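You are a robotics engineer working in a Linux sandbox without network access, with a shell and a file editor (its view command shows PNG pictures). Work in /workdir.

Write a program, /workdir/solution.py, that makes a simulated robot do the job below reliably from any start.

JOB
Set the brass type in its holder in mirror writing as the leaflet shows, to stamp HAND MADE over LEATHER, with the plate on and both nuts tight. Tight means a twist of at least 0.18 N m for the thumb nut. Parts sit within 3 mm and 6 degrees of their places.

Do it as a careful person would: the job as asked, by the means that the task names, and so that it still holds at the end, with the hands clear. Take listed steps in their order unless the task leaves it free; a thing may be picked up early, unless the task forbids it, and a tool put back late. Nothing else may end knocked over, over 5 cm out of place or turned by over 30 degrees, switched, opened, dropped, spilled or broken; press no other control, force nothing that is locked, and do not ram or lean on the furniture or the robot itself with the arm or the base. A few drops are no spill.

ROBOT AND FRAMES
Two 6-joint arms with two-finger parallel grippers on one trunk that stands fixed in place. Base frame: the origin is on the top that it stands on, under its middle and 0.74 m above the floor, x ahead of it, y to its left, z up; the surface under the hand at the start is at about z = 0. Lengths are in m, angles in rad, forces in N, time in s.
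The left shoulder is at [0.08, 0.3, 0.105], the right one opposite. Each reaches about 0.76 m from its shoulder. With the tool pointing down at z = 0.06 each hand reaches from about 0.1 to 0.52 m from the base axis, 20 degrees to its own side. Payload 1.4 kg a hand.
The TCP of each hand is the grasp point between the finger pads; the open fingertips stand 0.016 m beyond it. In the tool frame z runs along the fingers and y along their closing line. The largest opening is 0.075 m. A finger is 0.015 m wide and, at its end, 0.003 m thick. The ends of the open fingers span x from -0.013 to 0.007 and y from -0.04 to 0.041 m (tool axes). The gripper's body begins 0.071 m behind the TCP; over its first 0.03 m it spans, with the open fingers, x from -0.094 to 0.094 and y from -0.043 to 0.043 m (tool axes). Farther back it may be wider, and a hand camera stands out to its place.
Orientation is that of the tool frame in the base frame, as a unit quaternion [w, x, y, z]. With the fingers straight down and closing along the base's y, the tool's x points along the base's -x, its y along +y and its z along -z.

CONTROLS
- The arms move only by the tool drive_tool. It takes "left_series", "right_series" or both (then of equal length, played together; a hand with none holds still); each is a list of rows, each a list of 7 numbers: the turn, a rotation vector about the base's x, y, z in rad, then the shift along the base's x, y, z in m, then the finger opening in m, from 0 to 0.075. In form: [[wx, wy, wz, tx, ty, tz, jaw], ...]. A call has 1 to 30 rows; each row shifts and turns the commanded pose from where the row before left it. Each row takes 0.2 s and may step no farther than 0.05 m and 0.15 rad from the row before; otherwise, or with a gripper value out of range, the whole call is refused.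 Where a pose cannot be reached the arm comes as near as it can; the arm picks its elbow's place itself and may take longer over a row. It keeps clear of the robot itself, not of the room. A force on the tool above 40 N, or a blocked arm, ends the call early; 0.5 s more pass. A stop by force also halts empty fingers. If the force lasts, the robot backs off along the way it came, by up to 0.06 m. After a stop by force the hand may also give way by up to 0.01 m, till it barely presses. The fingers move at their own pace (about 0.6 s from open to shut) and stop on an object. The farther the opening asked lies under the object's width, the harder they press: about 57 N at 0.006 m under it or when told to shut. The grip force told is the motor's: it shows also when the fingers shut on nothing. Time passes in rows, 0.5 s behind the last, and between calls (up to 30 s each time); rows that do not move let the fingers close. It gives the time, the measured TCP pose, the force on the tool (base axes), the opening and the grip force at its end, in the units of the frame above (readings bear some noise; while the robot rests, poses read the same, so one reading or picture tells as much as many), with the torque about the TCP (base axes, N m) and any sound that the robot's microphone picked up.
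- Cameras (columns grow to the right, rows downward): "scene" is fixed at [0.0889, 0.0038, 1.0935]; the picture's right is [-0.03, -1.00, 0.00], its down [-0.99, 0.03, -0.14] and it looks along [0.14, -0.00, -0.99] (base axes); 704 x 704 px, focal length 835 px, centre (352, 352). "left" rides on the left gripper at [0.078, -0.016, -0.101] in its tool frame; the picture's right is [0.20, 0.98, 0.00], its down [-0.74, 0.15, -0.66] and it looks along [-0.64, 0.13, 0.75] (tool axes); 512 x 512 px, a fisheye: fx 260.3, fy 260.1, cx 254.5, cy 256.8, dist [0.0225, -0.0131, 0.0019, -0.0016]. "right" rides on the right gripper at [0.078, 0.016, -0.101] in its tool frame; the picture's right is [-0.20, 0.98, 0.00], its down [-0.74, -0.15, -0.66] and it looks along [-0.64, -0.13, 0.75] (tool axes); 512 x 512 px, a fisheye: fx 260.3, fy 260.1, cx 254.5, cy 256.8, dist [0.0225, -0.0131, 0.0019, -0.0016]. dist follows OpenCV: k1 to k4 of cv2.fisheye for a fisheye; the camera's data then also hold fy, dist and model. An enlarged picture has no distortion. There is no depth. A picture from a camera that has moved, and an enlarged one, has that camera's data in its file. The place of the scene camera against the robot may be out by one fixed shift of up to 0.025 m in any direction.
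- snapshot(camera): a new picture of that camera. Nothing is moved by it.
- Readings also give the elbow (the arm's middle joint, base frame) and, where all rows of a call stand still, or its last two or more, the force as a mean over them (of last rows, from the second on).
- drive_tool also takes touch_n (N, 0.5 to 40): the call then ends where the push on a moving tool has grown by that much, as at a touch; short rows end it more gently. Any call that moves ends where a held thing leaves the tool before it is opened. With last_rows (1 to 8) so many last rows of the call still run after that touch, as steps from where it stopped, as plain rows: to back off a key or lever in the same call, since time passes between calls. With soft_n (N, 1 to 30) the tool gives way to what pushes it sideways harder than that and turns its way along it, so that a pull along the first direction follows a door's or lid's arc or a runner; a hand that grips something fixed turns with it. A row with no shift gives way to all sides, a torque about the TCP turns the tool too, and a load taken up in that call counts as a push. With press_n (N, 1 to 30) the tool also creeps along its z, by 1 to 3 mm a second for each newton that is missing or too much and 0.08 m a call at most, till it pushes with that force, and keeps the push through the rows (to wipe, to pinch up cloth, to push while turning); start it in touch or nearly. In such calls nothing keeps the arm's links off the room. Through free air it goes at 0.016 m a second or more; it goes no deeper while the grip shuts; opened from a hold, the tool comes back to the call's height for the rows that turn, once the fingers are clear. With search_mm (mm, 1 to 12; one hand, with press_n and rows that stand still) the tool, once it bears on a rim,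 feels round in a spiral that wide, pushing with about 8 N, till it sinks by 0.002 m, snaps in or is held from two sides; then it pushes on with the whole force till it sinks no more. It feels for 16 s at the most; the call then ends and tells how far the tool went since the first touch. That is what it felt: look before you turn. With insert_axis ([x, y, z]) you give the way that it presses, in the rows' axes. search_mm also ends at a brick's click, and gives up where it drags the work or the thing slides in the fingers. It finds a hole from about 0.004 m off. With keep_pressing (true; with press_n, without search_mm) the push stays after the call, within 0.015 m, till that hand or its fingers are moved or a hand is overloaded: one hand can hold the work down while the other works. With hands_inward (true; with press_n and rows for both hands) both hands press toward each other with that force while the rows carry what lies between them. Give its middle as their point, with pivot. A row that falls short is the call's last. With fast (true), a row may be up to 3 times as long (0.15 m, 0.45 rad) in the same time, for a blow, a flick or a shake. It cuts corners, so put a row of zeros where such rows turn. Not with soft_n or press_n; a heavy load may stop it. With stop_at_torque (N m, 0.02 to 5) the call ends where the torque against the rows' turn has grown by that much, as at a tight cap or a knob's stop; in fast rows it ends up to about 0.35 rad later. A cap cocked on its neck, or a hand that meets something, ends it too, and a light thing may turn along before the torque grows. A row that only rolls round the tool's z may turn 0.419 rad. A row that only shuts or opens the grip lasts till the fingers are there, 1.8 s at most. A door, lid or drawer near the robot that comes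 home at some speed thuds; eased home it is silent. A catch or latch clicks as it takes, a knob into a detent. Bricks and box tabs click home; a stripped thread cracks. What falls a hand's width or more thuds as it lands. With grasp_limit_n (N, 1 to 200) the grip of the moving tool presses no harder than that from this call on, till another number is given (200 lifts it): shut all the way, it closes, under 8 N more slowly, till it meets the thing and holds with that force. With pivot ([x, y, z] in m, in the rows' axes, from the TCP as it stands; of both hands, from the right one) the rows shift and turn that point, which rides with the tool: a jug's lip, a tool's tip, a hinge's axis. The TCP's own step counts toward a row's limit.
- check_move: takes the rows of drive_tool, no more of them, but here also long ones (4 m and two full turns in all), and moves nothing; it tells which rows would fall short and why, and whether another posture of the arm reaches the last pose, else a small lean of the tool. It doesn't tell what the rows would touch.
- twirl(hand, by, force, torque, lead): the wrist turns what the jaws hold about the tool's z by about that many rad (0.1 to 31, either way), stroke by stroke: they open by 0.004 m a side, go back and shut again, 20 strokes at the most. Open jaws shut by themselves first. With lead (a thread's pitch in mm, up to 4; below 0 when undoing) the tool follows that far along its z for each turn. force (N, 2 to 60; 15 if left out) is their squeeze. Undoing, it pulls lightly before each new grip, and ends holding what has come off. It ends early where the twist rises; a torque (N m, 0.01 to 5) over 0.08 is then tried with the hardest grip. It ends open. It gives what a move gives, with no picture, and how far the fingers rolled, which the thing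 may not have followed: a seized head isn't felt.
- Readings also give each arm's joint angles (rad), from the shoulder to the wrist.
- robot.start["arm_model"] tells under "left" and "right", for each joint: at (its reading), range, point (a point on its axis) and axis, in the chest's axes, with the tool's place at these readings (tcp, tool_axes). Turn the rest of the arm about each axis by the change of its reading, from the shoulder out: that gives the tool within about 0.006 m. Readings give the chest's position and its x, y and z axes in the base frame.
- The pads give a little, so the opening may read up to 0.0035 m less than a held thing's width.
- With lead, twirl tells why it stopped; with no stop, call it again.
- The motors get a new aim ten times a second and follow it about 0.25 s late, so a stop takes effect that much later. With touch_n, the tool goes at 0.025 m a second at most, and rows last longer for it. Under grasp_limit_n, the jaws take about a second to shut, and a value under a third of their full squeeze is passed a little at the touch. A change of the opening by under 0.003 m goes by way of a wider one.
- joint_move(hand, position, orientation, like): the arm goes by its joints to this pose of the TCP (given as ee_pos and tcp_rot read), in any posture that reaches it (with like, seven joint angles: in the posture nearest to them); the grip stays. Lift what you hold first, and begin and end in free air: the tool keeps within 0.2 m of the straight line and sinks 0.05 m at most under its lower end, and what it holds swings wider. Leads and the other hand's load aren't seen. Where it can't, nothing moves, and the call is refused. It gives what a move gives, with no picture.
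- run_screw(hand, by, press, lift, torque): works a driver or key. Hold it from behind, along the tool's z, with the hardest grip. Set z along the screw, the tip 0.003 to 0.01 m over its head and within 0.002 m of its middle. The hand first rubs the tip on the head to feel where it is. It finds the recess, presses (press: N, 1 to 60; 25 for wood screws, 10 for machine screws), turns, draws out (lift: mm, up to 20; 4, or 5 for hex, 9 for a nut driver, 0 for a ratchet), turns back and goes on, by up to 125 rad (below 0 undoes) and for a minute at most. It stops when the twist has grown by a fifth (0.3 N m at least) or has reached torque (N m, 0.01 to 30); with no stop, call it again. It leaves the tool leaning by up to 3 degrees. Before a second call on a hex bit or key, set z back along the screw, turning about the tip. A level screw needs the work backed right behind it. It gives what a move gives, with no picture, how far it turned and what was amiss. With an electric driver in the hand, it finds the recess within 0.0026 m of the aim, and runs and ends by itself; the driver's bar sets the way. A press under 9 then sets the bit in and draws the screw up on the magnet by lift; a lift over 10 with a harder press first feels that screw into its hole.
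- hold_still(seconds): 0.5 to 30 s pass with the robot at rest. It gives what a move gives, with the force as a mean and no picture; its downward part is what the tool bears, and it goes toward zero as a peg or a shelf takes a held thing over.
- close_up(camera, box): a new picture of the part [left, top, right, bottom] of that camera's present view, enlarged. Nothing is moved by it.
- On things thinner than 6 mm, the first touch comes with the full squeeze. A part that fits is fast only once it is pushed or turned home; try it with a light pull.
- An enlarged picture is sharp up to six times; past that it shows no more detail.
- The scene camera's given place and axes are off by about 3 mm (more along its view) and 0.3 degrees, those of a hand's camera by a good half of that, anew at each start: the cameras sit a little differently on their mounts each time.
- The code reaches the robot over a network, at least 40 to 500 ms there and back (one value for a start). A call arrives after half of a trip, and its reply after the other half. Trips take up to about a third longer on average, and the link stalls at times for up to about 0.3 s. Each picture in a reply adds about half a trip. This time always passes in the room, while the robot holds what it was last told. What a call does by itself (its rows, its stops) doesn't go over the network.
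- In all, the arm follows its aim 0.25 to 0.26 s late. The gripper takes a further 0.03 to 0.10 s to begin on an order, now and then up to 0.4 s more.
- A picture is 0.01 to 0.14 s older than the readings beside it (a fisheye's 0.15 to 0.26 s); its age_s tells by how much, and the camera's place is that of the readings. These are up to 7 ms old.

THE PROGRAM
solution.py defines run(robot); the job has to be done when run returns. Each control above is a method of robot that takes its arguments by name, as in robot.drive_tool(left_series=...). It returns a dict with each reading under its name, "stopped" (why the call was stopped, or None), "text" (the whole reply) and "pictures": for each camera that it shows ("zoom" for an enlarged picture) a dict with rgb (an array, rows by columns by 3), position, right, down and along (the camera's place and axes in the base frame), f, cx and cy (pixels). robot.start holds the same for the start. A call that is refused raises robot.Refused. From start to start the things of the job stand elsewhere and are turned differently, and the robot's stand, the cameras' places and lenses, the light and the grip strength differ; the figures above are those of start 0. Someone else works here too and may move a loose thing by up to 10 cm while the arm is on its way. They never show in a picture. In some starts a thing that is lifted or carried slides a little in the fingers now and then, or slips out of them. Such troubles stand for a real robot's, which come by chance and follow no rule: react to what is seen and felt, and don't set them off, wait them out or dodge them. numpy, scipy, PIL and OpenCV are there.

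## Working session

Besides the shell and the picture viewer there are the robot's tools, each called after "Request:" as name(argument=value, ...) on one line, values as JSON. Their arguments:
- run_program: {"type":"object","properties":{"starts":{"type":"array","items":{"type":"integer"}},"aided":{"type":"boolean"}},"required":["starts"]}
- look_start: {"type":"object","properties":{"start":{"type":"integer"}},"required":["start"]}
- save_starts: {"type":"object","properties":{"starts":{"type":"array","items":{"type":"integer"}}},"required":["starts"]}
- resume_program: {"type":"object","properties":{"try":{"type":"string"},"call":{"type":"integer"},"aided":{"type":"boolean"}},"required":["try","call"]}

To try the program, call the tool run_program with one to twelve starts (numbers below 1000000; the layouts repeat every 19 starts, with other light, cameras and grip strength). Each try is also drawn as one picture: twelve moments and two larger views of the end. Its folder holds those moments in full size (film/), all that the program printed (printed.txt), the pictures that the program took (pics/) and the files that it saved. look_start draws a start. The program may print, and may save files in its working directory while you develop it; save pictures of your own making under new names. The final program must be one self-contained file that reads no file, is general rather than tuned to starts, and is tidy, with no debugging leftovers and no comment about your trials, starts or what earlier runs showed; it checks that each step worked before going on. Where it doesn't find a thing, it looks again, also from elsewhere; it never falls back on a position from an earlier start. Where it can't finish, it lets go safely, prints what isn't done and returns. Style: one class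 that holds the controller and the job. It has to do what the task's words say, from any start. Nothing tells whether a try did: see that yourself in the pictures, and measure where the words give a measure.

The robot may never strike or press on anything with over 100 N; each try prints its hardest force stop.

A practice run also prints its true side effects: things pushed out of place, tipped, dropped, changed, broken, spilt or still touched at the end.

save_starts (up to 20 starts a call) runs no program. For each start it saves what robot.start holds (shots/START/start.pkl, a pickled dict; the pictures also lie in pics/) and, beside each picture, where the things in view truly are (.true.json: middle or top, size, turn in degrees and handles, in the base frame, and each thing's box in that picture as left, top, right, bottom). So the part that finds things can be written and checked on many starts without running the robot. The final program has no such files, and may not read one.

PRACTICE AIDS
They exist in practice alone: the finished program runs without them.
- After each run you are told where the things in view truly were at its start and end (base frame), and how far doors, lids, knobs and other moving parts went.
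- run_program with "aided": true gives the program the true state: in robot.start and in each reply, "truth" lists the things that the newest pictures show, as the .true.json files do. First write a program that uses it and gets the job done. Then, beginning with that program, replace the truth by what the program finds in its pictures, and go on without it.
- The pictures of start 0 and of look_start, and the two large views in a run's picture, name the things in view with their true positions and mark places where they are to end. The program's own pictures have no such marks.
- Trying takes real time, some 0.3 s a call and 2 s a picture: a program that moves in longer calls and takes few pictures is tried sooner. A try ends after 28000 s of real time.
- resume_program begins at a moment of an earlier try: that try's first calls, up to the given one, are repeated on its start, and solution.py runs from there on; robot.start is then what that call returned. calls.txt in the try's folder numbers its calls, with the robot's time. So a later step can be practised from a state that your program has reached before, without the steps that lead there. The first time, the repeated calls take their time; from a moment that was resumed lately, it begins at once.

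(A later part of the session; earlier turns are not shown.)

View /tmp/m0.png

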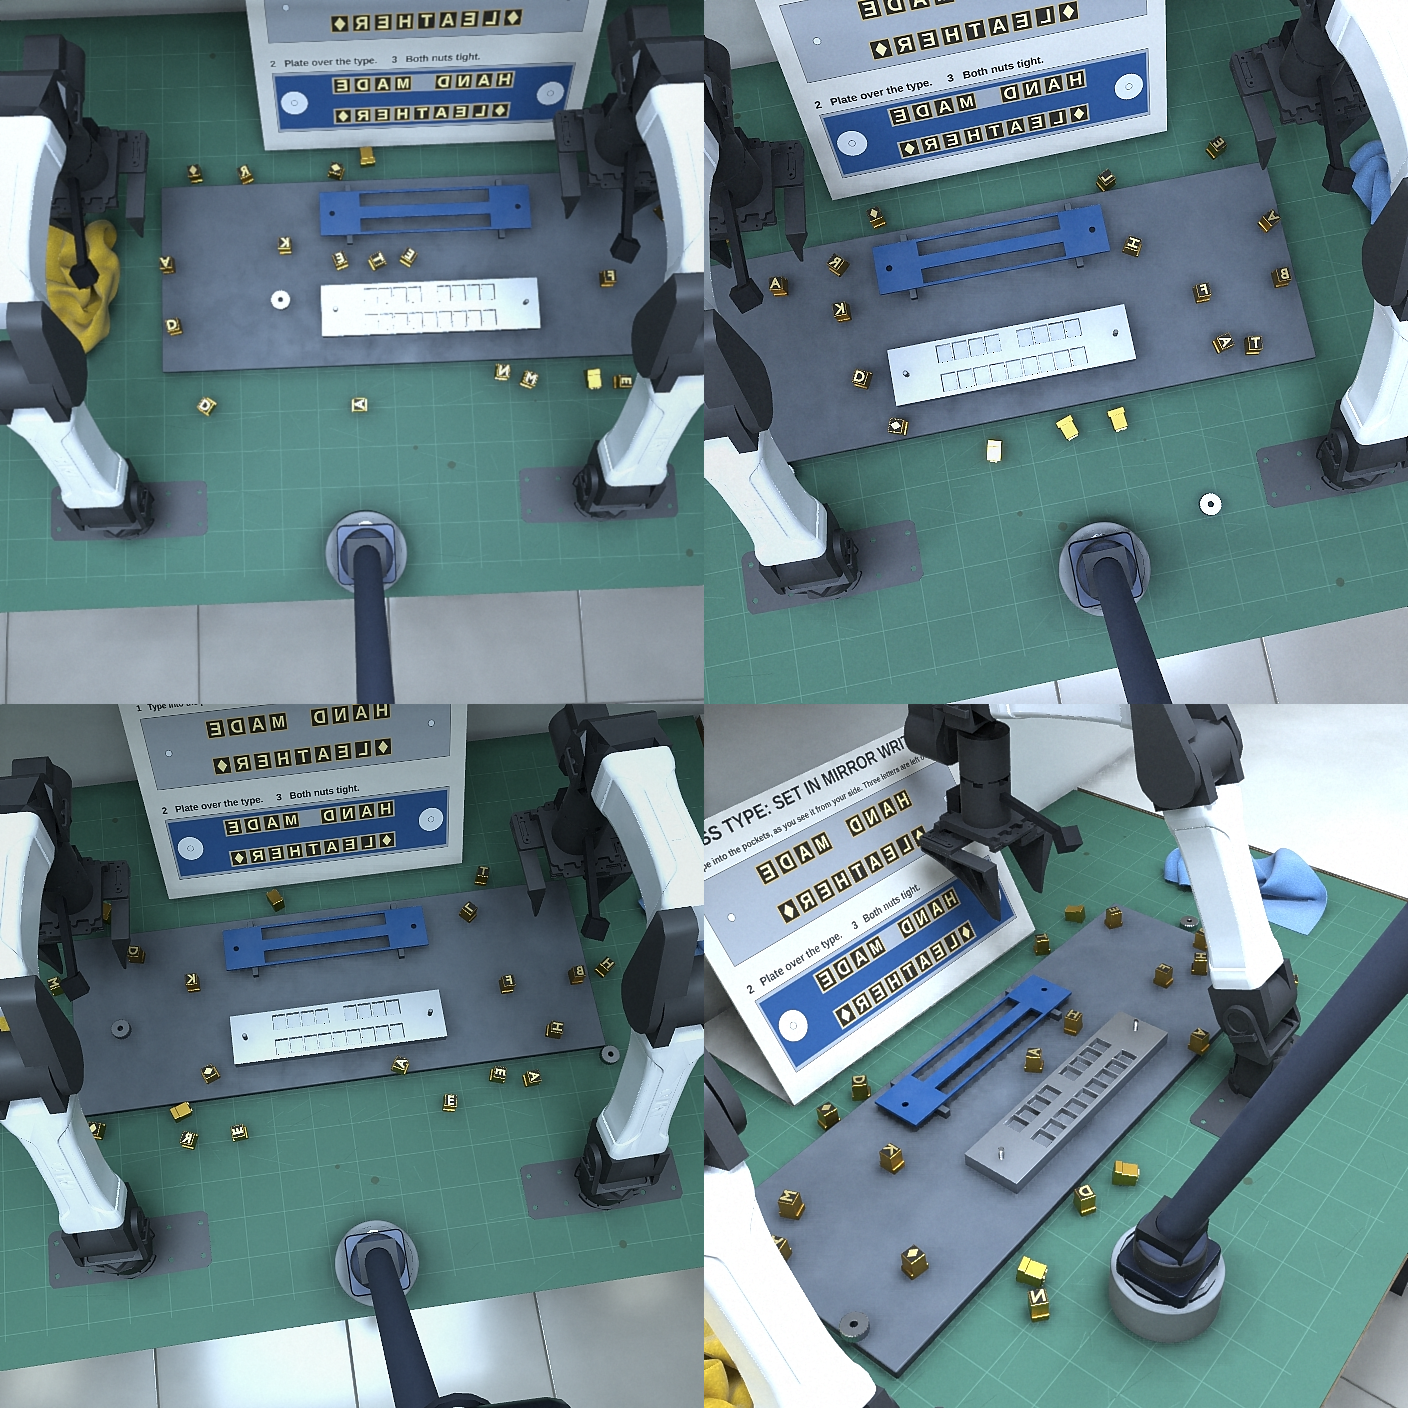

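View /tmp/m1.png

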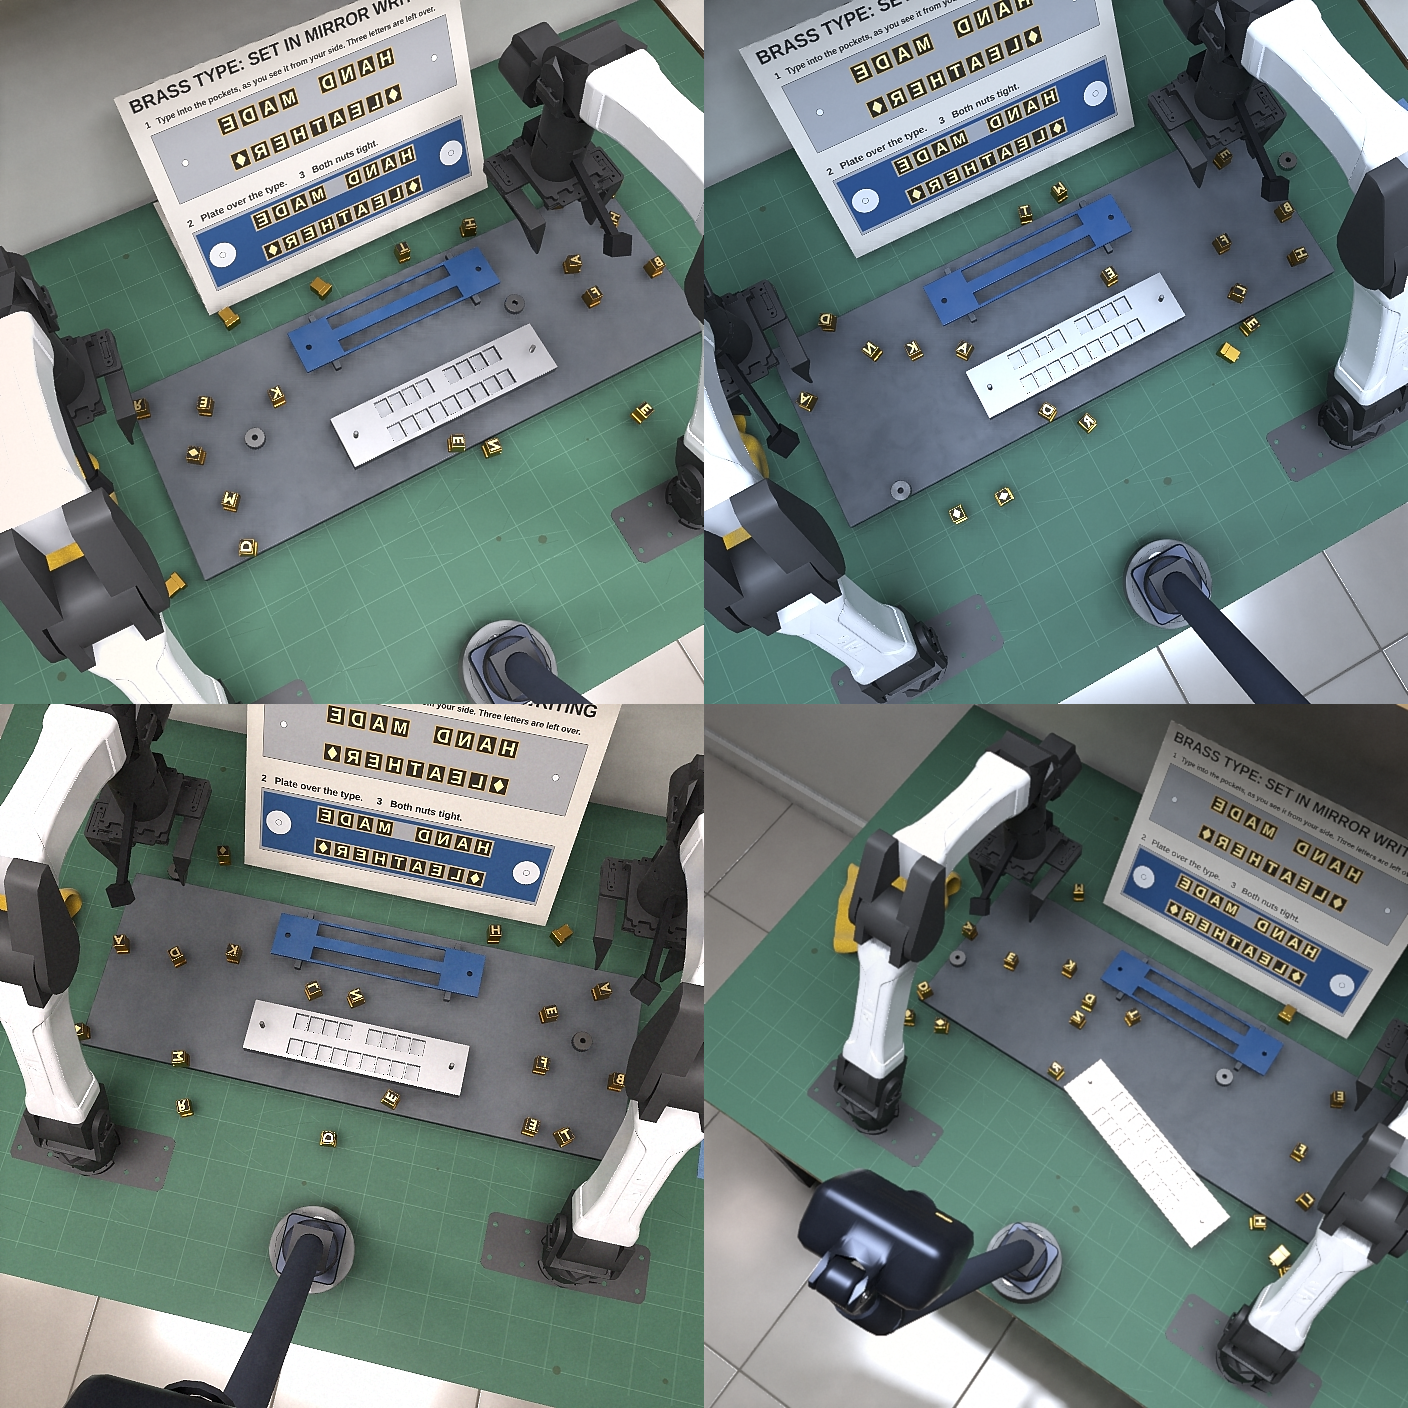

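View /tmp/m2.png

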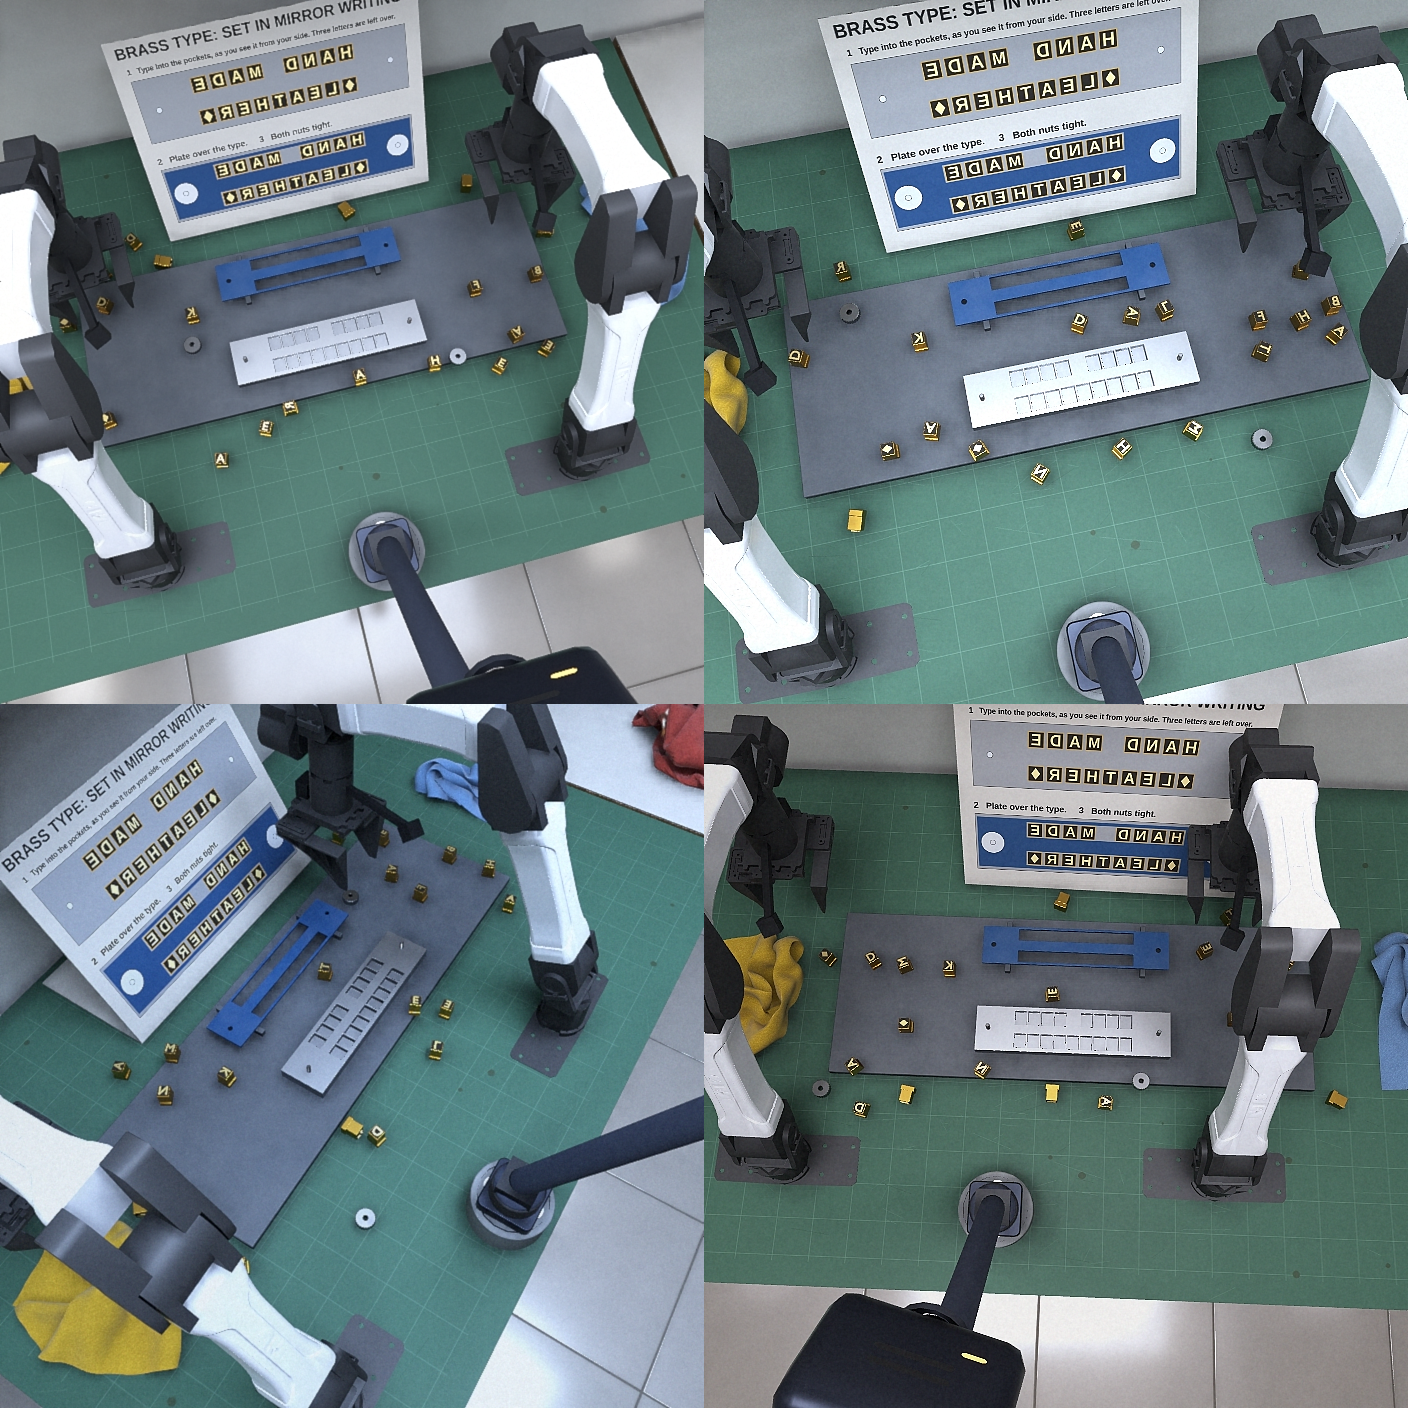

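View /tmp/m3.png

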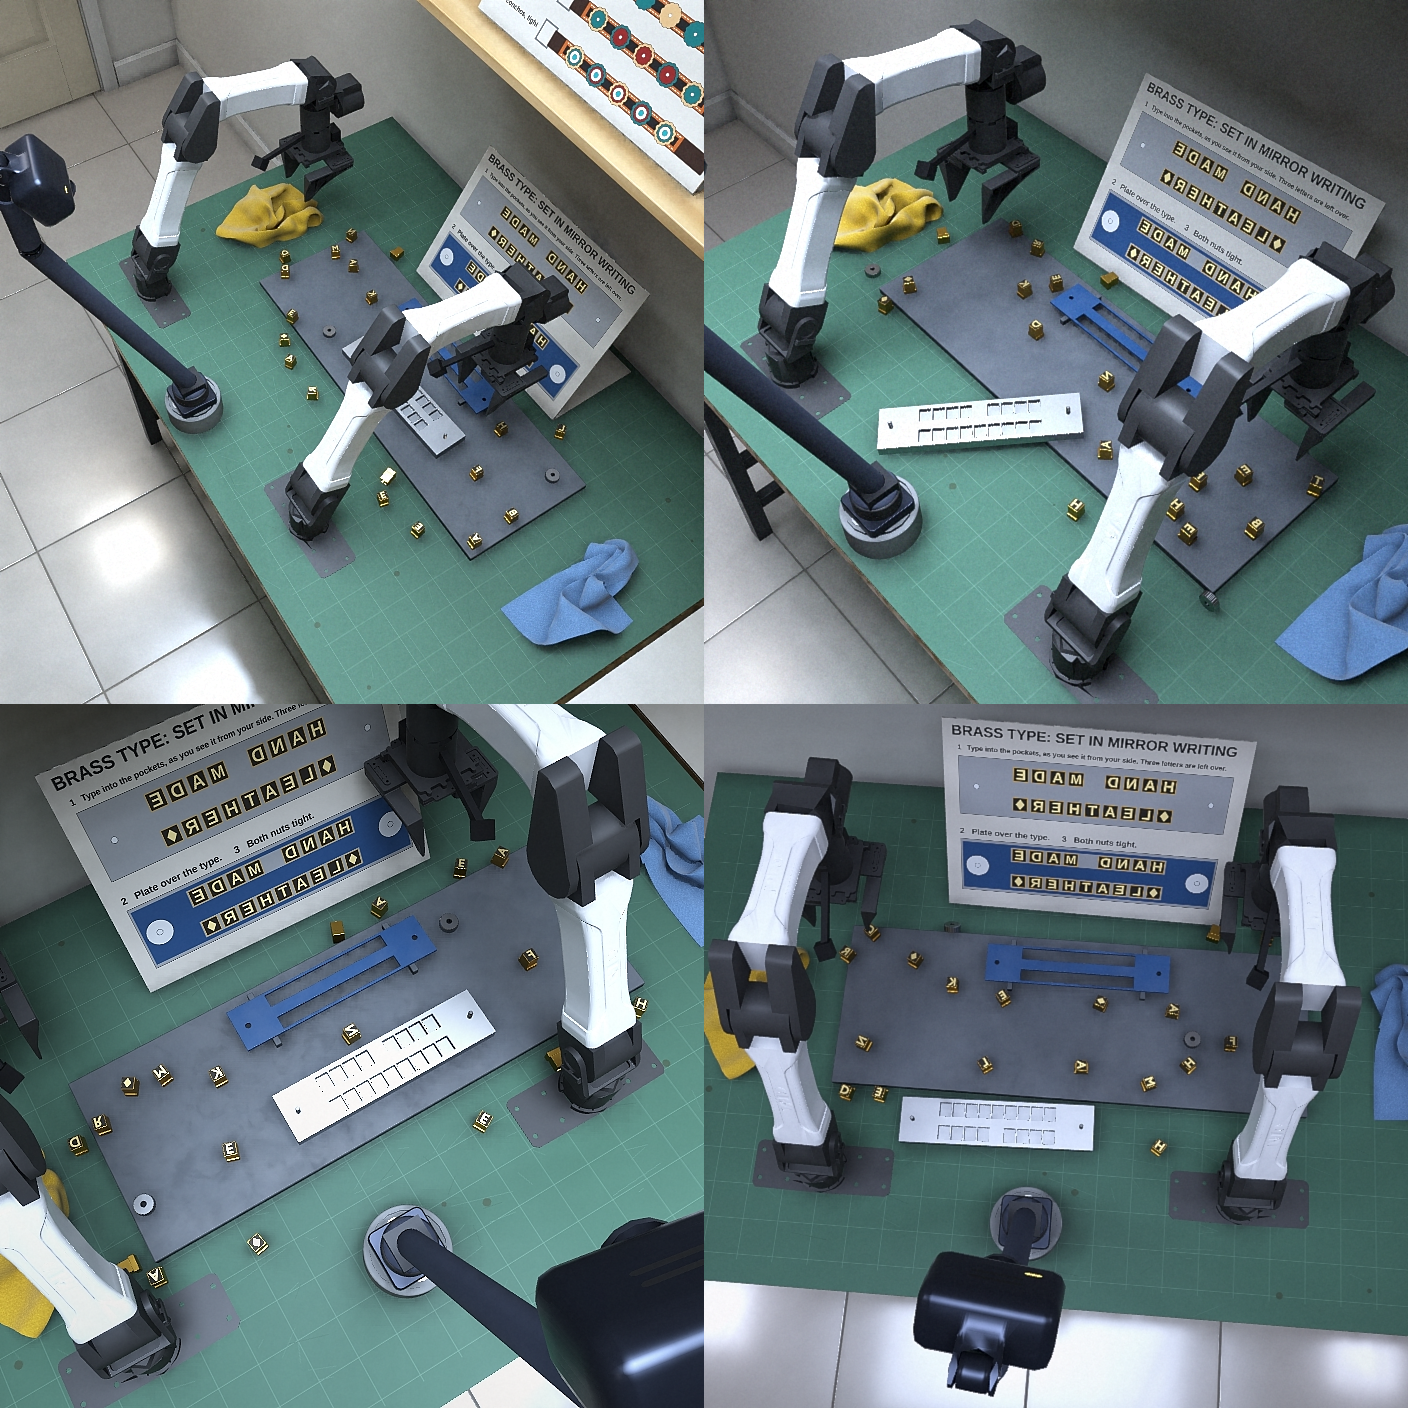

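View /tmp/m4.png

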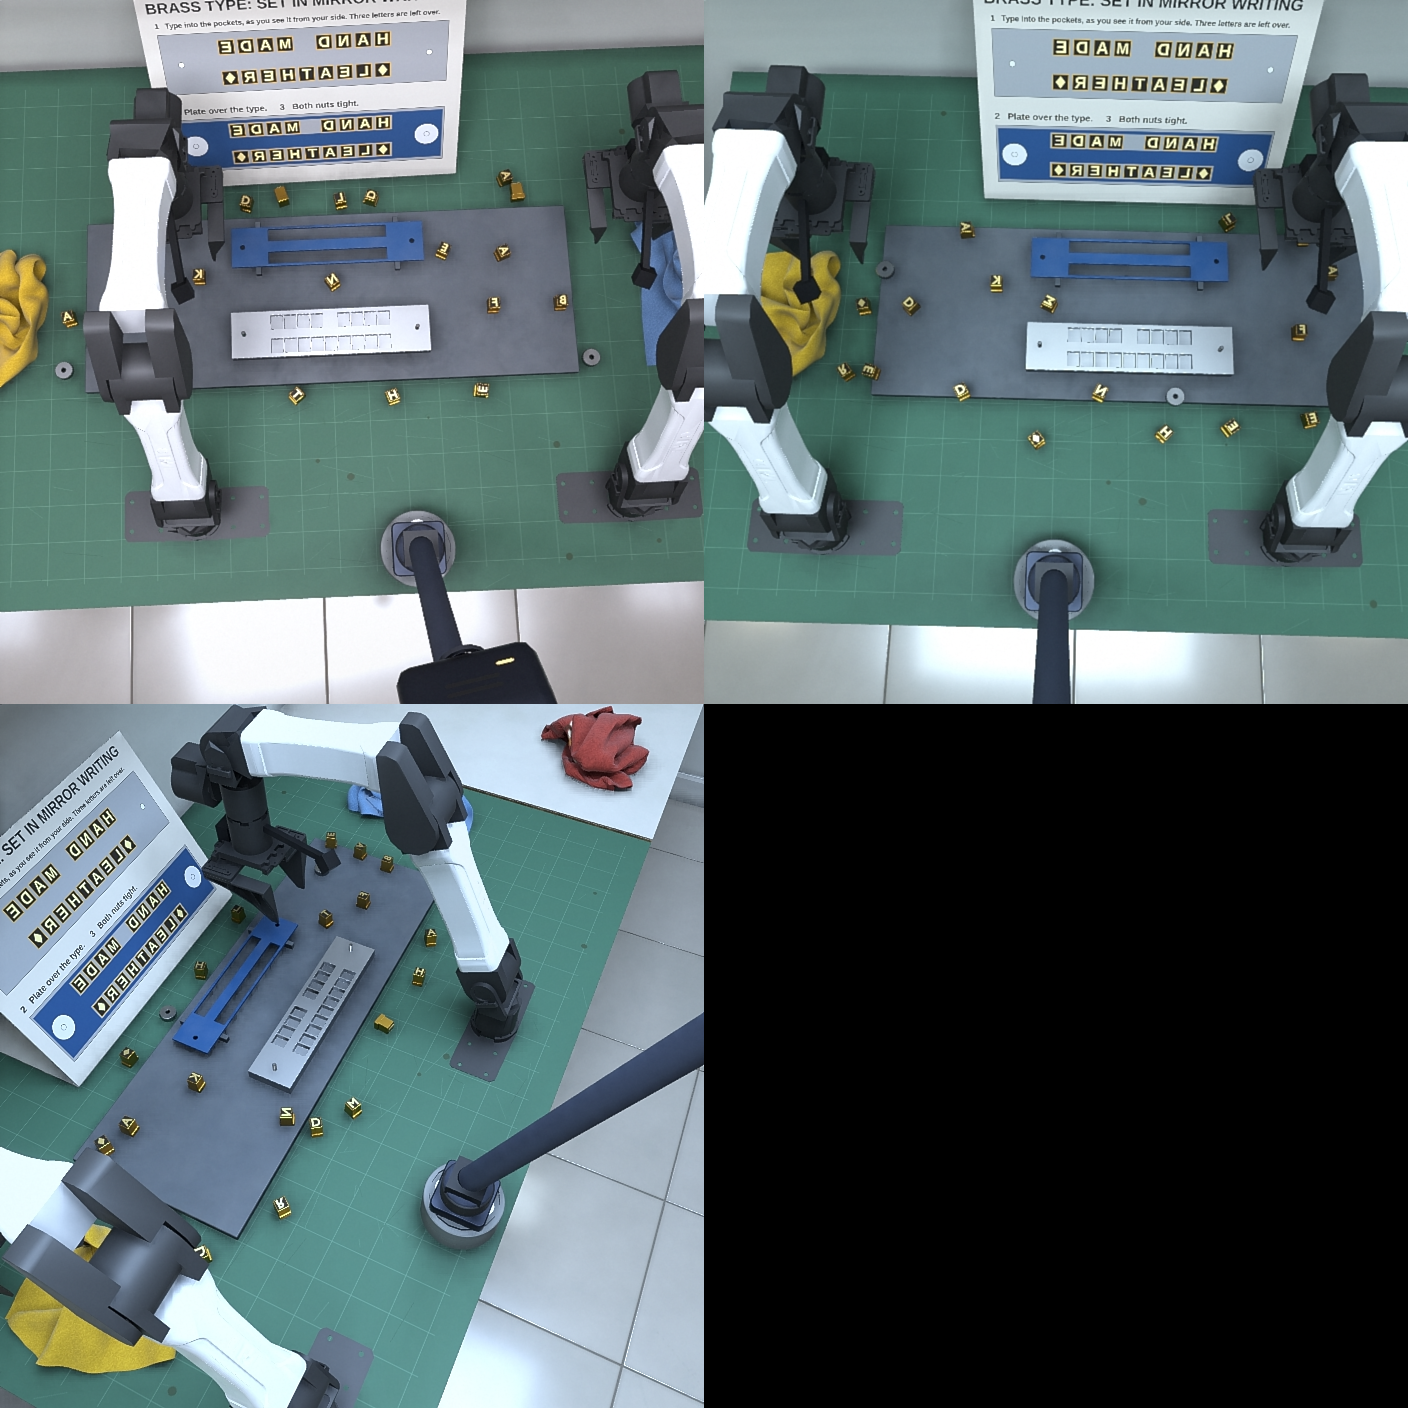

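```bash
cd /workdir; cat > solution.py <<'EOF'
import numpy as np, pickle, time
def run(robot):
    s = robot.start
    print(s.keys()); print(s.get('truth'))
    print([m for m in dir(robot) if not m.startswith('_')])
    t=time.time()
    r = robot.close_up(camera='scene', box=[320,230,437,347])
    print(time.time()-t, r['text']); print(r.keys())
    for k,p in r['pictures'].items(): print(k,{a:(b.shape if a=='rgb' else b) for a,b in p.items()})
    r = robot.close_up(camera='scene', box=[430,230,547,347])
    r = robot.close_up(camera='scene', box=[300,140,417,257])
    r = robot.close_up(camera='scene', box=[530,310,647,427])
    r = robot.close_up(camera='left', box=[150,0,235,85])
    for k,p in r['pictures'].items(): print(k,{a:(b.shape if a=='rgb' else b) for a,b in p.items()})
    r = robot.close_up(camera='left', box=[150,100,235,185])
    r = robot.close_up(camera='left', box=[10,40,95,125])
    t=time.time()
    r = robot.drive_tool(right_series=[[0,0,0,-0.01,0.035,0,0.03]]*6)
    print(time.time()-t, r['text']); print(r.keys()); print(r.get('truth'))
    r = robot.snapshot(camera='right')
    print(r['text'])
    r = robot.close_up(camera='right', box=[170,80,340,250])
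    r = robot.check_move(right_series=[[0,0,0,0.3,0.0,0,0.03]])
    print(r)
    r = robot.hold_still(seconds=0.5)
    print(r['text'])
EOF
```

```text
(no output)
```

Request:
run_program(starts=[0], aided=true)

```text
start 0: the program ran to its end; ended at 7 s after 12 calls; force stops 0; side effects: none; picture: runs/002_start0/film.png
truly, at the start (base frame, m): type holder middle [0.305, -0.095, 0.027], turned -90.0 degrees; letter h type middle [0.206, -0.302, 0.009], turned -84.0 degrees; letter a type middle [0.423, -0.41, 0.025], turned 125.0 degrees; letter n type middle [0.219, -0.185, 0.013], turned -98.0 degrees; letter d type middle [0.189, 0.197, 0.013], turned 55.0 degrees; letter m type middle [0.208, -0.219, 0.013], turned -113.0 degrees; letter a type middle [0.375, 0.244, 0.025], turned 95.0 degrees; letter d type middle [0.293, 0.236, 0.025], turned 101.0 degrees; letter e type middle [0.372, 0.019, 0.025], turned -70.0 degrees; diamond type middle [0.502, 0.209, 0.013], turned 98.0 degrees; letter l type middle [0.518, -0.022, 0.008], turned -137.0 degrees; letter e type middle [0.2, -0.34, 0.013], turned -3.0 degrees; letter a type middle [0.183, 0.001, 0.013], turned -1.0 degrees; letter t type middle [0.369, -0.03, 0.025], turned -155.0 degrees; letter e type middle [0.373, -0.071, 0.025], turned -125.0 degrees; letter r type middle [0.498, 0.142, 0.013], turned -67.0 degrees
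truly, at the end (base frame, m): type holder middle [0.305, -0.095, 0.027], turned -90.0 degrees; letter h type middle [0.206, -0.302, 0.009], turned -84.0 degrees; letter a type middle [0.423, -0.41, 0.025], turned 125.0 degrees; letter n type middle [0.219, -0.185, 0.013], turned -98.0 degrees; letter d type middle [0.189, 0.197, 0.013], turned 55.0 degrees; letter m type middle [0.208, -0.219, 0.013], turned -113.0 degrees; letter a type middle [0.375, 0.244, 0.025], turned 95.0 degrees; letter d type middle [0.293, 0.236, 0.025], turned 101.0 degrees; letter e type middle [0.372, 0.019, 0.025], turned -70.0 degrees; diamond type middle [0.502, 0.209, 0.013], turned 98.0 degrees; letter l type middle [0.518, -0.022, 0.008], turned -137.0 degrees; letter e type middle [0.2, -0.34, 0.013], turned -3.0 degrees; letter a type middle [0.183, 0.001, 0.013], turned -1.0 degrees; letter t type middle [0.369, -0.03, 0.025], turned -155.0 degrees; letter h type middle [0.513, -0.407, 0.008], turned -61.0 degrees; letter e type middle [0.373, -0.071, 0.025], turned -125.0 degrees
 0.197, 0.013], 'size': [0.016, 0.02, 0.025], 'yaw': 55.0, 'tilt': 0, 'foot_top_z': [0.0, 0.025]}, {'name': 'letter m type', 'centre': [0.208, -0.219, 0.013], 'size': [0.016, 0.02, 0.025], 'yaw': -113.0, 'tilt': 0, 'foot_top_z': [0.0, 0.025]}, {'name': 'letter a type', 'centre': [0.375, 0.244, 0.025], 'size': [0.016, 0.02, 0.025], 'yaw': 95.0, 'tilt': 0, 'foot_top_z': [0.012, 0.037]}, {'name': 'letter d type', 'centre': [0.293, 0.236, 0.025], 'size': [0.016, 0.02, 0.025], 'yaw': 101.0, 'tilt': 0, 'foot_top_z': [0.012, 0.037]}, {'name': 'letter e type', 'centre': [0.372, 0.019, 0.025], 'size': [0.016, 0.02, 0.025], 'yaw': -70.0, 'tilt': 0, 'foot_top_z': [0.012, 0.037]}, {'name': 'diamond type', 'centre':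 [0.502, 0.209, 0.013], 'size': [0.016, 0.02, 0.025], 'yaw': 98.0, 'tilt': 0, 'foot_top_z': [0.0, 0.025]}, {'name': 'letter l type', 'centre': [0.518, -0.022, 0.008], 'size': [0.016, 0.02, 0.025], 'yaw': -137.0, 'tilt': 90, 'foot_top_z': [0.0, 0.016]}, {'name': 'letter e type', 'centre': [0.2, -0.34, 0.013], 'size': [0.016, 0.02, 0.025], 'yaw': -3.0, 'tilt': 0, 'foot_top_z': [0.0, 0.025]}, {'name': 'letter a type', 'centre': [0.183, 0.001, 0.013], 'size': [0.016, 0.02, 0.025], 'yaw': -1.0, 'tilt': 0, 'foot_top_z': [0.0, 0.025]}, {'name': 'letter t type', 'centre': [0.369, -0.03, 0.025], 'size': [0.016, 0.02, 0.025], 'yaw': -155.0, 'tilt': 0, 'foot_top_z': [0.012, 0.037]}, {'name': 'letter h type', 'centre': [0.513, -0.407, 0.008], 'size': [0.016, 0.02, 0.025], 'yaw': -61.0, 'tilt': 90, 'foot_top_z': [0.0, 0.016]}, {'name': 'letter e type', 'centre': [0.373, -0.071, 0.025], 'size': [0.016, 0.02, 0.025], 'yaw': -125.0, 'tilt': 0, 'foot_top_z': [0.012, 0.037]}], 'pictures': {}}
time_s: 7.2
left_ee_pos: [0.3972, 0.297, 0.1135]
left_tcp_rot: [-0.011, 0.0, 1.0, -0.002]
left_contact_force: [0.2, -0.4, 0.0]
left_mean force: [0.13, -0.34, 0.26]
left_torque: [0.0, -0.01, 0.0]
left_grip_width: 0.0749
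left_finger_force: 0.1
left_joint angles: [0.007, 0.449, 0.0, 1.323, 1.391, 1.567, 0.007]
left_elbow: [0.1942, 0.2991, 0.343]
right_ee_pos: [0.3396, -0.087, 0.1202]
right_tcp_rot: [-0.011, -0.002, 1.0, 0.003]
right_contact_force: [-0.8, -0.5, 0.2]
right_mean force: [-0.67, -0.07, -0.37]
right_torque: [0.02, -0.03, 0.02]
right_grip_width: 0.0295
right_finger_force: 0.0
right_joint angles: [0.574, 0.471, 0.0, 1.265, 1.422, 1.552, 0.572]
right_elbow: [0.1769, -0.2241, 0.34]
chest position: [0.0, -0.0001, 0.1049]
chest axes: [[1.0, 0.0, 0.0], [0.0, 1.0, 0.0], [0.0, 0.0, 1.0]]
```

```bash
cd /workdir; ls -R runs | head -60; cut -c1-700 runs/002_start0/printed.txt | grep -vE "^(left|right|chest)_?" | head -60; cat runs/002_start0/calls.txt
```

```text
runs:
002_start0

runs/002_start0:
calls.txt
film
film.png
pics
printed.txt
solution.py

runs/002_start0/film:
00_0s.png
01_0s.png
02_0s.png
03_5s.png
04_5s.png
05_5s.png
06_5s.png
07_5s.png
08_5s.png
09_7s.png
10_7s.png
11_7s.png

runs/002_start0/pics:
000_left.json
000_left.png
000_right.json
000_right.png
000_scene.json
000_scene.png
001_zoom.json
001_zoom.png
002_zoom.json
002_zoom.png
003_zoom.json
003_zoom.png
004_zoom.json
004_zoom.png
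005_zoom.json
005_zoom.png
006_zoom.json
006_zoom.png
007_zoom.json
007_zoom.png
009_right.json
009_right.png
011_zoom.json
011_zoom.png
dict_keys(['stopped', 'text', 'time_s', 'left_ee_pos', 'left_tcp_rot', 'left_contact_force', 'left_torque', 'left_grip_width', 'left_finger_force', 'left_joint angles', 'left_elbow', 'right_ee_pos', 'right_tcp_rot', 'right_contact_force', 'right_torque', 'right_grip_width', 'right_finger_force', 'right_joint angles', 'right_elbow', 'chest position', 'chest axes', 'truth', 'pictures', 'arm_model'])
[{'name': 'type holder', 'centre': [0.305, -0.095, 0.027], 'size': [0.28, 0.066, 0.03], 'yaw': -90.0, 'tilt': 0, 'foot_top_z': [0.012, 0.042]}, {'name': 'letter h type', 'centre': [0.206, -0.302, 0.009], 'size': [0.016, 0.02, 0.025], 'yaw': -84.0, 'tilt': 97, 'foot_top_z': [-0.002, 0.021]}, {'name': 'letter a type', 'centre': [0.423, -0.41, 0.025], 'size': [0.016, 0.02, 0.025], 'yaw': 125.0, 'tilt': 0, 'foot_top_z': [0.012, 0.037]}, {'name': 'letter n type', 'centre': [0.219, -0.185, 0.013], 'size': [0.016, 0.02, 0.025], 'yaw': -98.0, 'tilt': 0, 'foot_top_z': [0.0, 0.025]}, {'name': 'letter d type', 'centre': [0.189, 0.197, 0.013], 'size': [0.016, 0.02, 0.025], 'yaw': 55.0, 'tilt': 0, 'foot_
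['Refused', 'start']
2.3031601905822754 6.02 times; it has an f, cx and cy of its own
dict_keys(['stopped', 'text', '6.02 times; it has an f, cx and cy of its own', 'truth', 'pictures'])
zoom {'position': array([0.0889, 0.0038, 1.0935]), 'right': array([-0.0321, -0.9995,  0.    ]), 'down': array([-0.9893,  0.0317, -0.1426]), 'along': array([ 0.1425, -0.0046, -0.9898]), 'f': 5022.0, 'cx': 192.5, 'cy': 734.1, 'age_s': 0.047, 'rgb': (704, 704, 3)}
zoom {'position': array([0.3217, 0.2813, 0.2161]), 'right': array([-0.2015,  0.9795,  0.002 ]), 'down': array([0.7521, 0.1535, 0.6408]), 'along': array([ 0.6275,  0.1306, -0.7677]), 'f': 590.0, 'cx': 478.1, 'cy': 966.7, 'age_s': 0.22, 'rgb': (512, 512, 3)}
1.8324971199035645 time_s: 4.9
dict_keys(['stopped', 'text', 'time_s', 'left_ee_pos', 'left_tcp_rot', 'left_contact_force', 'left_torque', 'left_grip_width', 'left_finger_force', 'left_joint angles', 'left_elbow', 'right_ee_pos', 'right_tcp_rot', 'right_contact_force', 'right_torque', 'right_grip_width', 'right_finger_force', 'right_joint angles', 'right_elbow', "right joints allow a turn about the tool's z of", 'chest position', 'chest axes', 'truth', 'pictures'])
[{'name': 'type holder', 'centre': [0.305, -0.095, 0.027], 'size': [0.28, 0.066, 0.03], 'yaw': -90.0, 'tilt': 0, 'foot_top_z': [0.012, 0.042]}, {'name': 'letter h type', 'centre': [0.206, -0.302, 0.009], 'size': [0.016, 0.02, 0.025], 'yaw': -84.0, 'tilt': 97, 'foot_top_z': [-0.002, 0.021]}, {'name': 'letter a type', 'centre': [0.423, -0.41, 0.025], 'size': [0.016, 0.02, 0.025], 'yaw': 125.0, 'tilt': 0, 'foot_top_z': [0.012, 0.037]}, {'name': 'letter n type', 'centre': [0.219, -0.185, 0.013], 'size': [0.016, 0.02, 0.025], 'yaw': -98.0, 'tilt': 0, 'foot_top_z': [0.0, 0.025]}, {'name': 'letter d type', 'centre': [0.189,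 0.197, 0.013], 'size': [0.016, 0.02, 0.025], 'yaw': 55.0, 'tilt': 0, 'foot_
taken
{'stopped': None, 'text': 'right hand would fall short: row 1 (row 1: joint 4 at its end (1 is at the shoulder); short by 0.251 m and 0.0 rad; no clear posture reaches the last pose from here)', 'right hand would fall short': 'row 1 (row 1: joint 4 at its end (1 is at the shoulder); short by 0.251 m and 0.0 rad; no clear posture reaches the last pose from here)', 'truth': [{'name': 'type holder', 'centre': [0.305, -0.095, 0.027], 'size': [0.28, 0.066, 0.03], 'yaw': -90.0, 'tilt': 0, 'foot_top_z': [0.012, 0.042]}, {'name': 'letter h type', 'centre': [0.206, -0.302, 0.009], 'size': [0.016, 0.02, 0.025], 'yaw': -84.0, 'tilt': 97, 'foot_top_z': [-0.002, 0.021]}, {'name': 'letter a type', 'centre
time_s: 7.2
1 0.3 s close_up
2 0.7 s close_up
3 1.1 s close_up
4 1.5 s close_up
5 2.0 s close_up
6 2.4 s close_up
7 2.8 s close_up
8 4.9 s drive_tool
9 5.2 s snapshot
10 5.5 s close_up
11 5.9 s check_move
12 7.2 s hold_still
```

```bash
cd /workdir; mkdir -p tools; cat > tools/mont.py <<'EOF'
import sys, cv2, numpy as np
def mont(files, cols, size, out):
    ims=[]
    for f in files:
        im=cv2.imread(f) if isinstance(f,str) else f
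        h,w=im.shape[:2]; s=size/max(h,w)
        im=cv2.resize(im,(int(round(w*s)),int(round(h*s))),interpolation=cv2.INTER_AREA if s<1 else cv2.INTER_CUBIC)
        c=np.zeros((size,size,3),np.uint8); c[:im.shape[0],:im.shape[1]]=im
        if isinstance(f,str): cv2.putText(c,f.split('/')[-1][:-4],(3,12),0,0.4,(0,255,255),1)
        ims.append(c)
    while len(ims)%cols: ims.append(np.zeros((size,size,3),np.uint8))
    cv2.imwrite(out,np.vstack([np.hstack(ims[i:i+cols]) for i in range(0,len(ims),cols)]))
if __name__=='__main__':
    mont(sys.argv[4:],int(sys.argv[2]),int(sys.argv[3]),sys.argv[1])
EOF
python3 tools/mont.py /tmp/a.png 3 512 runs/002_start0/pics/00[1-7]_zoom.png runs/002_start0/pics/009_right.png runs/002_start0/pics/011_zoom.png; grep -E "allow" runs/002_start0/printed.txt | cut -c1-200; cat runs/002_start0/pics/00[5-7]_zoom.json
```

```text
right joints allow a turn about the tool's z of: [1.396, -2.793]
dict_keys(['stopped', 'text', 'time_s', 'left_ee_pos', 'left_tcp_rot', 'left_contact_force', 'left_torque', 'left_grip_width', 'left_finger_force', 'left_joint angles', 'left_elbow', 'right_ee_pos', '
{"position": [0.3217, 0.2813, 0.2161], "right": [-0.2015, 0.9795, 0.002], "down": [0.7521, 0.1535, 0.6408], "along": [0.6275, 0.1306, -0.7677], "f": 590.0, "cx": 478.1, "cy": 966.7, "age_s": 0.22}{"position": [0.3217, 0.2813, 0.2161], "right": [-0.2015, 0.9795, 0.002], "down": [0.7521, 0.1535, 0.6408], "along": [0.6275, 0.1306, -0.7677], "f": 1153.7, "cx": 579.6, "cy": 838.8, "age_s": 0.217}{"position": [0.3217, 0.2813, 0.2161], "right": [-0.2015, 0.9795, 0.002], "down": [0.7521, 0.1535, 0.6408], "along": [0.6275, 0.1306, -0.7677], "f": 340.4, "cx": 729.8, "cy": 729.8, "age_s": 0.241}
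```

View /tmp/a.png

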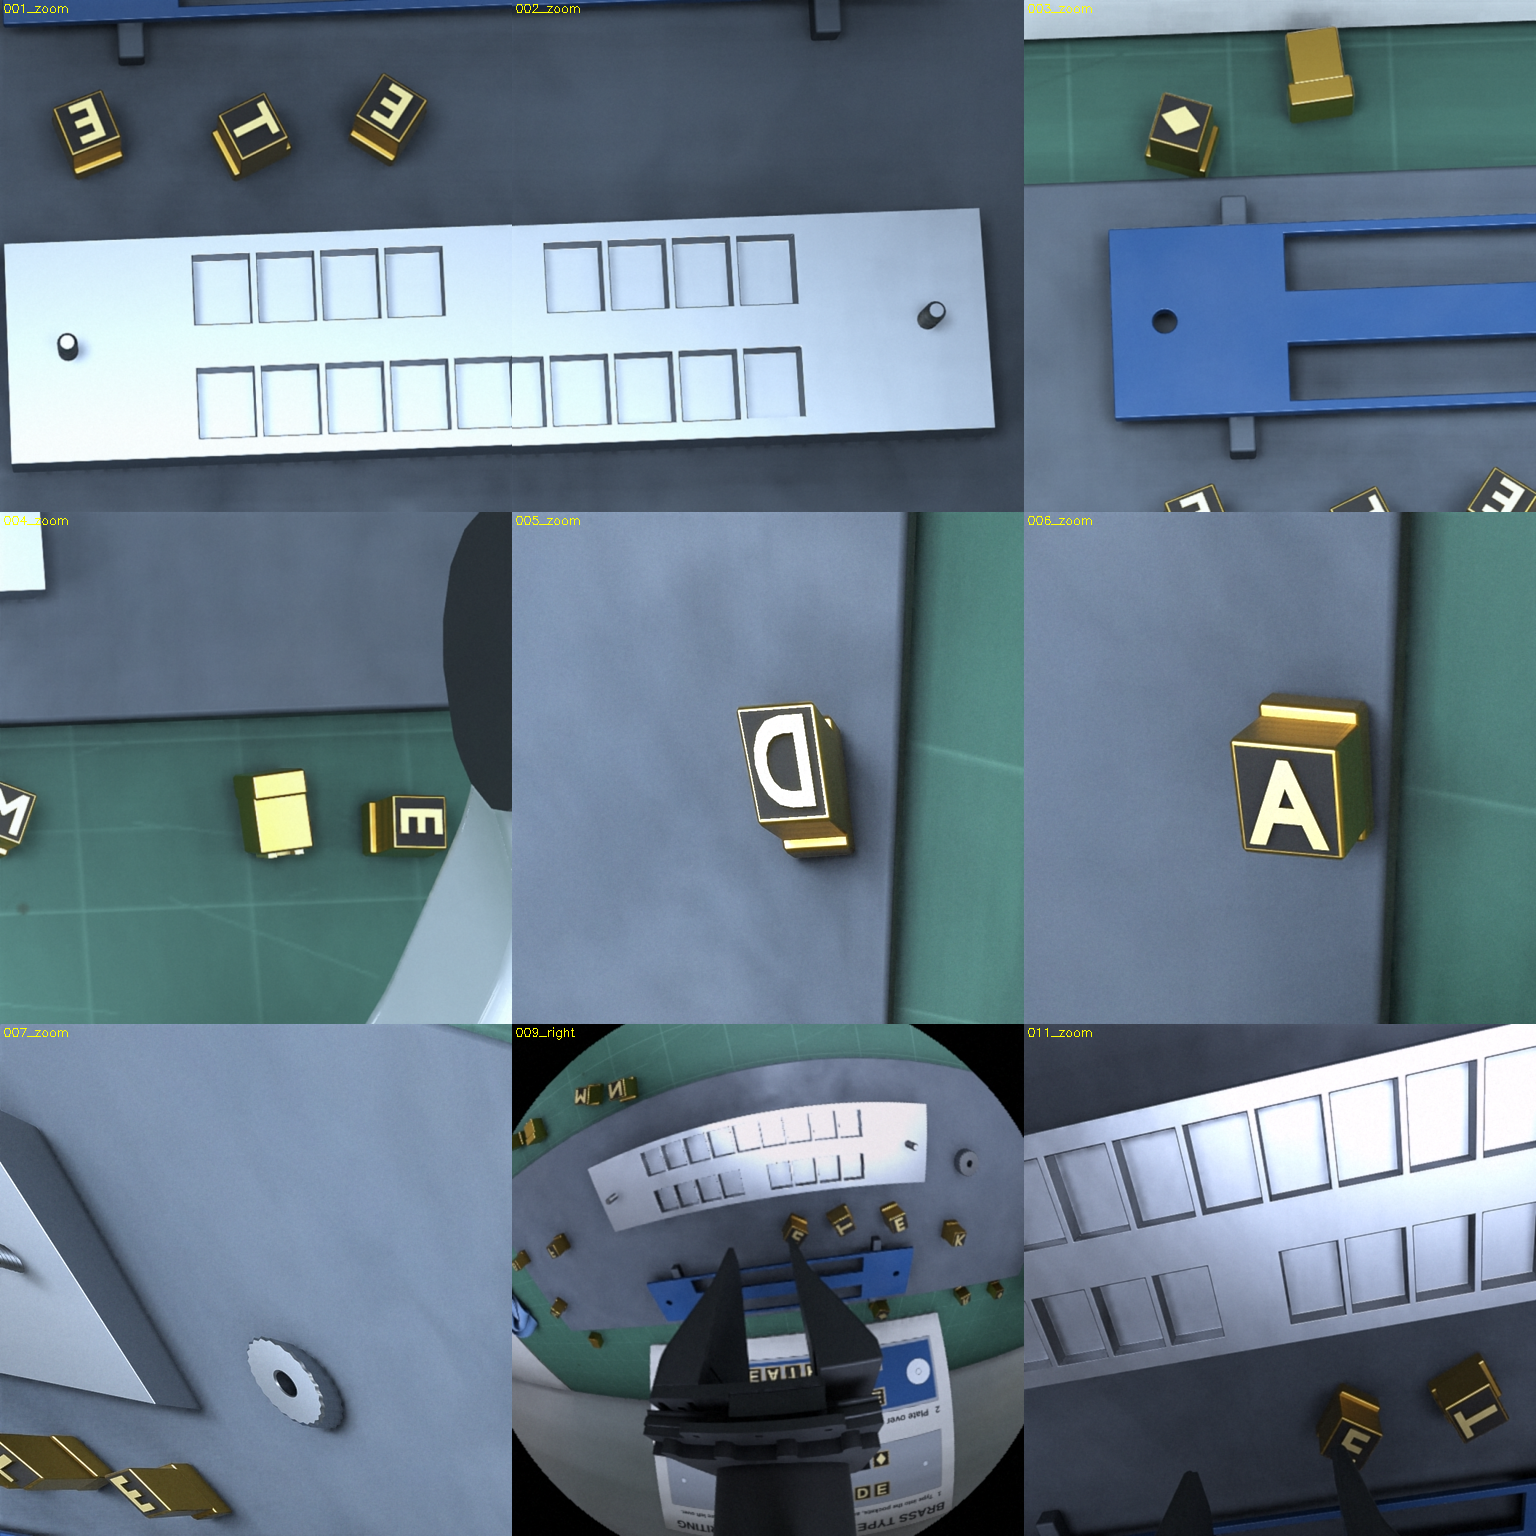

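Request:
look_start(start=7)

```text
time_s: 0.0
left_ee_pos: [0.3973, 0.2969, 0.1133]
left_tcp_rot: [-0.011, 0.0, 1.0, -0.002]
left_contact_force: [0.2, 0.0, -0.4]
left_torque: [0.0, -0.01, 0.01]
left_grip_width: 0.0749
left_finger_force: 0.2
left_joint angles: [0.007, 0.45, 0.0, 1.323, 1.391, 1.567, 0.007]
left_elbow: [0.195, 0.2989, 0.343]
right_ee_pos: [0.3981, -0.2969, 0.1203]
right_tcp_rot: [-0.015, 0.0, 1.0, 0.002]
right_contact_force: [0.5, 0.6, -0.2]
right_torque: [-0.02, -0.02, 0.02]
right_grip_width: 0.0749
right_finger_force: 0.2
right_joint angles: [0.007, 0.461, 0.0, 1.279, 1.431, 1.567, 0.005]
right_elbow: [0.1978, -0.2991, 0.341]
chest position: [-0.0001, 0.0001, 0.1051]
chest axes: [[1.0, 0.0, 0.0], [0.0, 1.0, 0.0], [0.0, 0.0, 1.0]]
pictures: runs/003_start7/pics/000_scene.png, runs/003_start7/pics/000_right.png, runs/003_start7/pics/000_left.png
```

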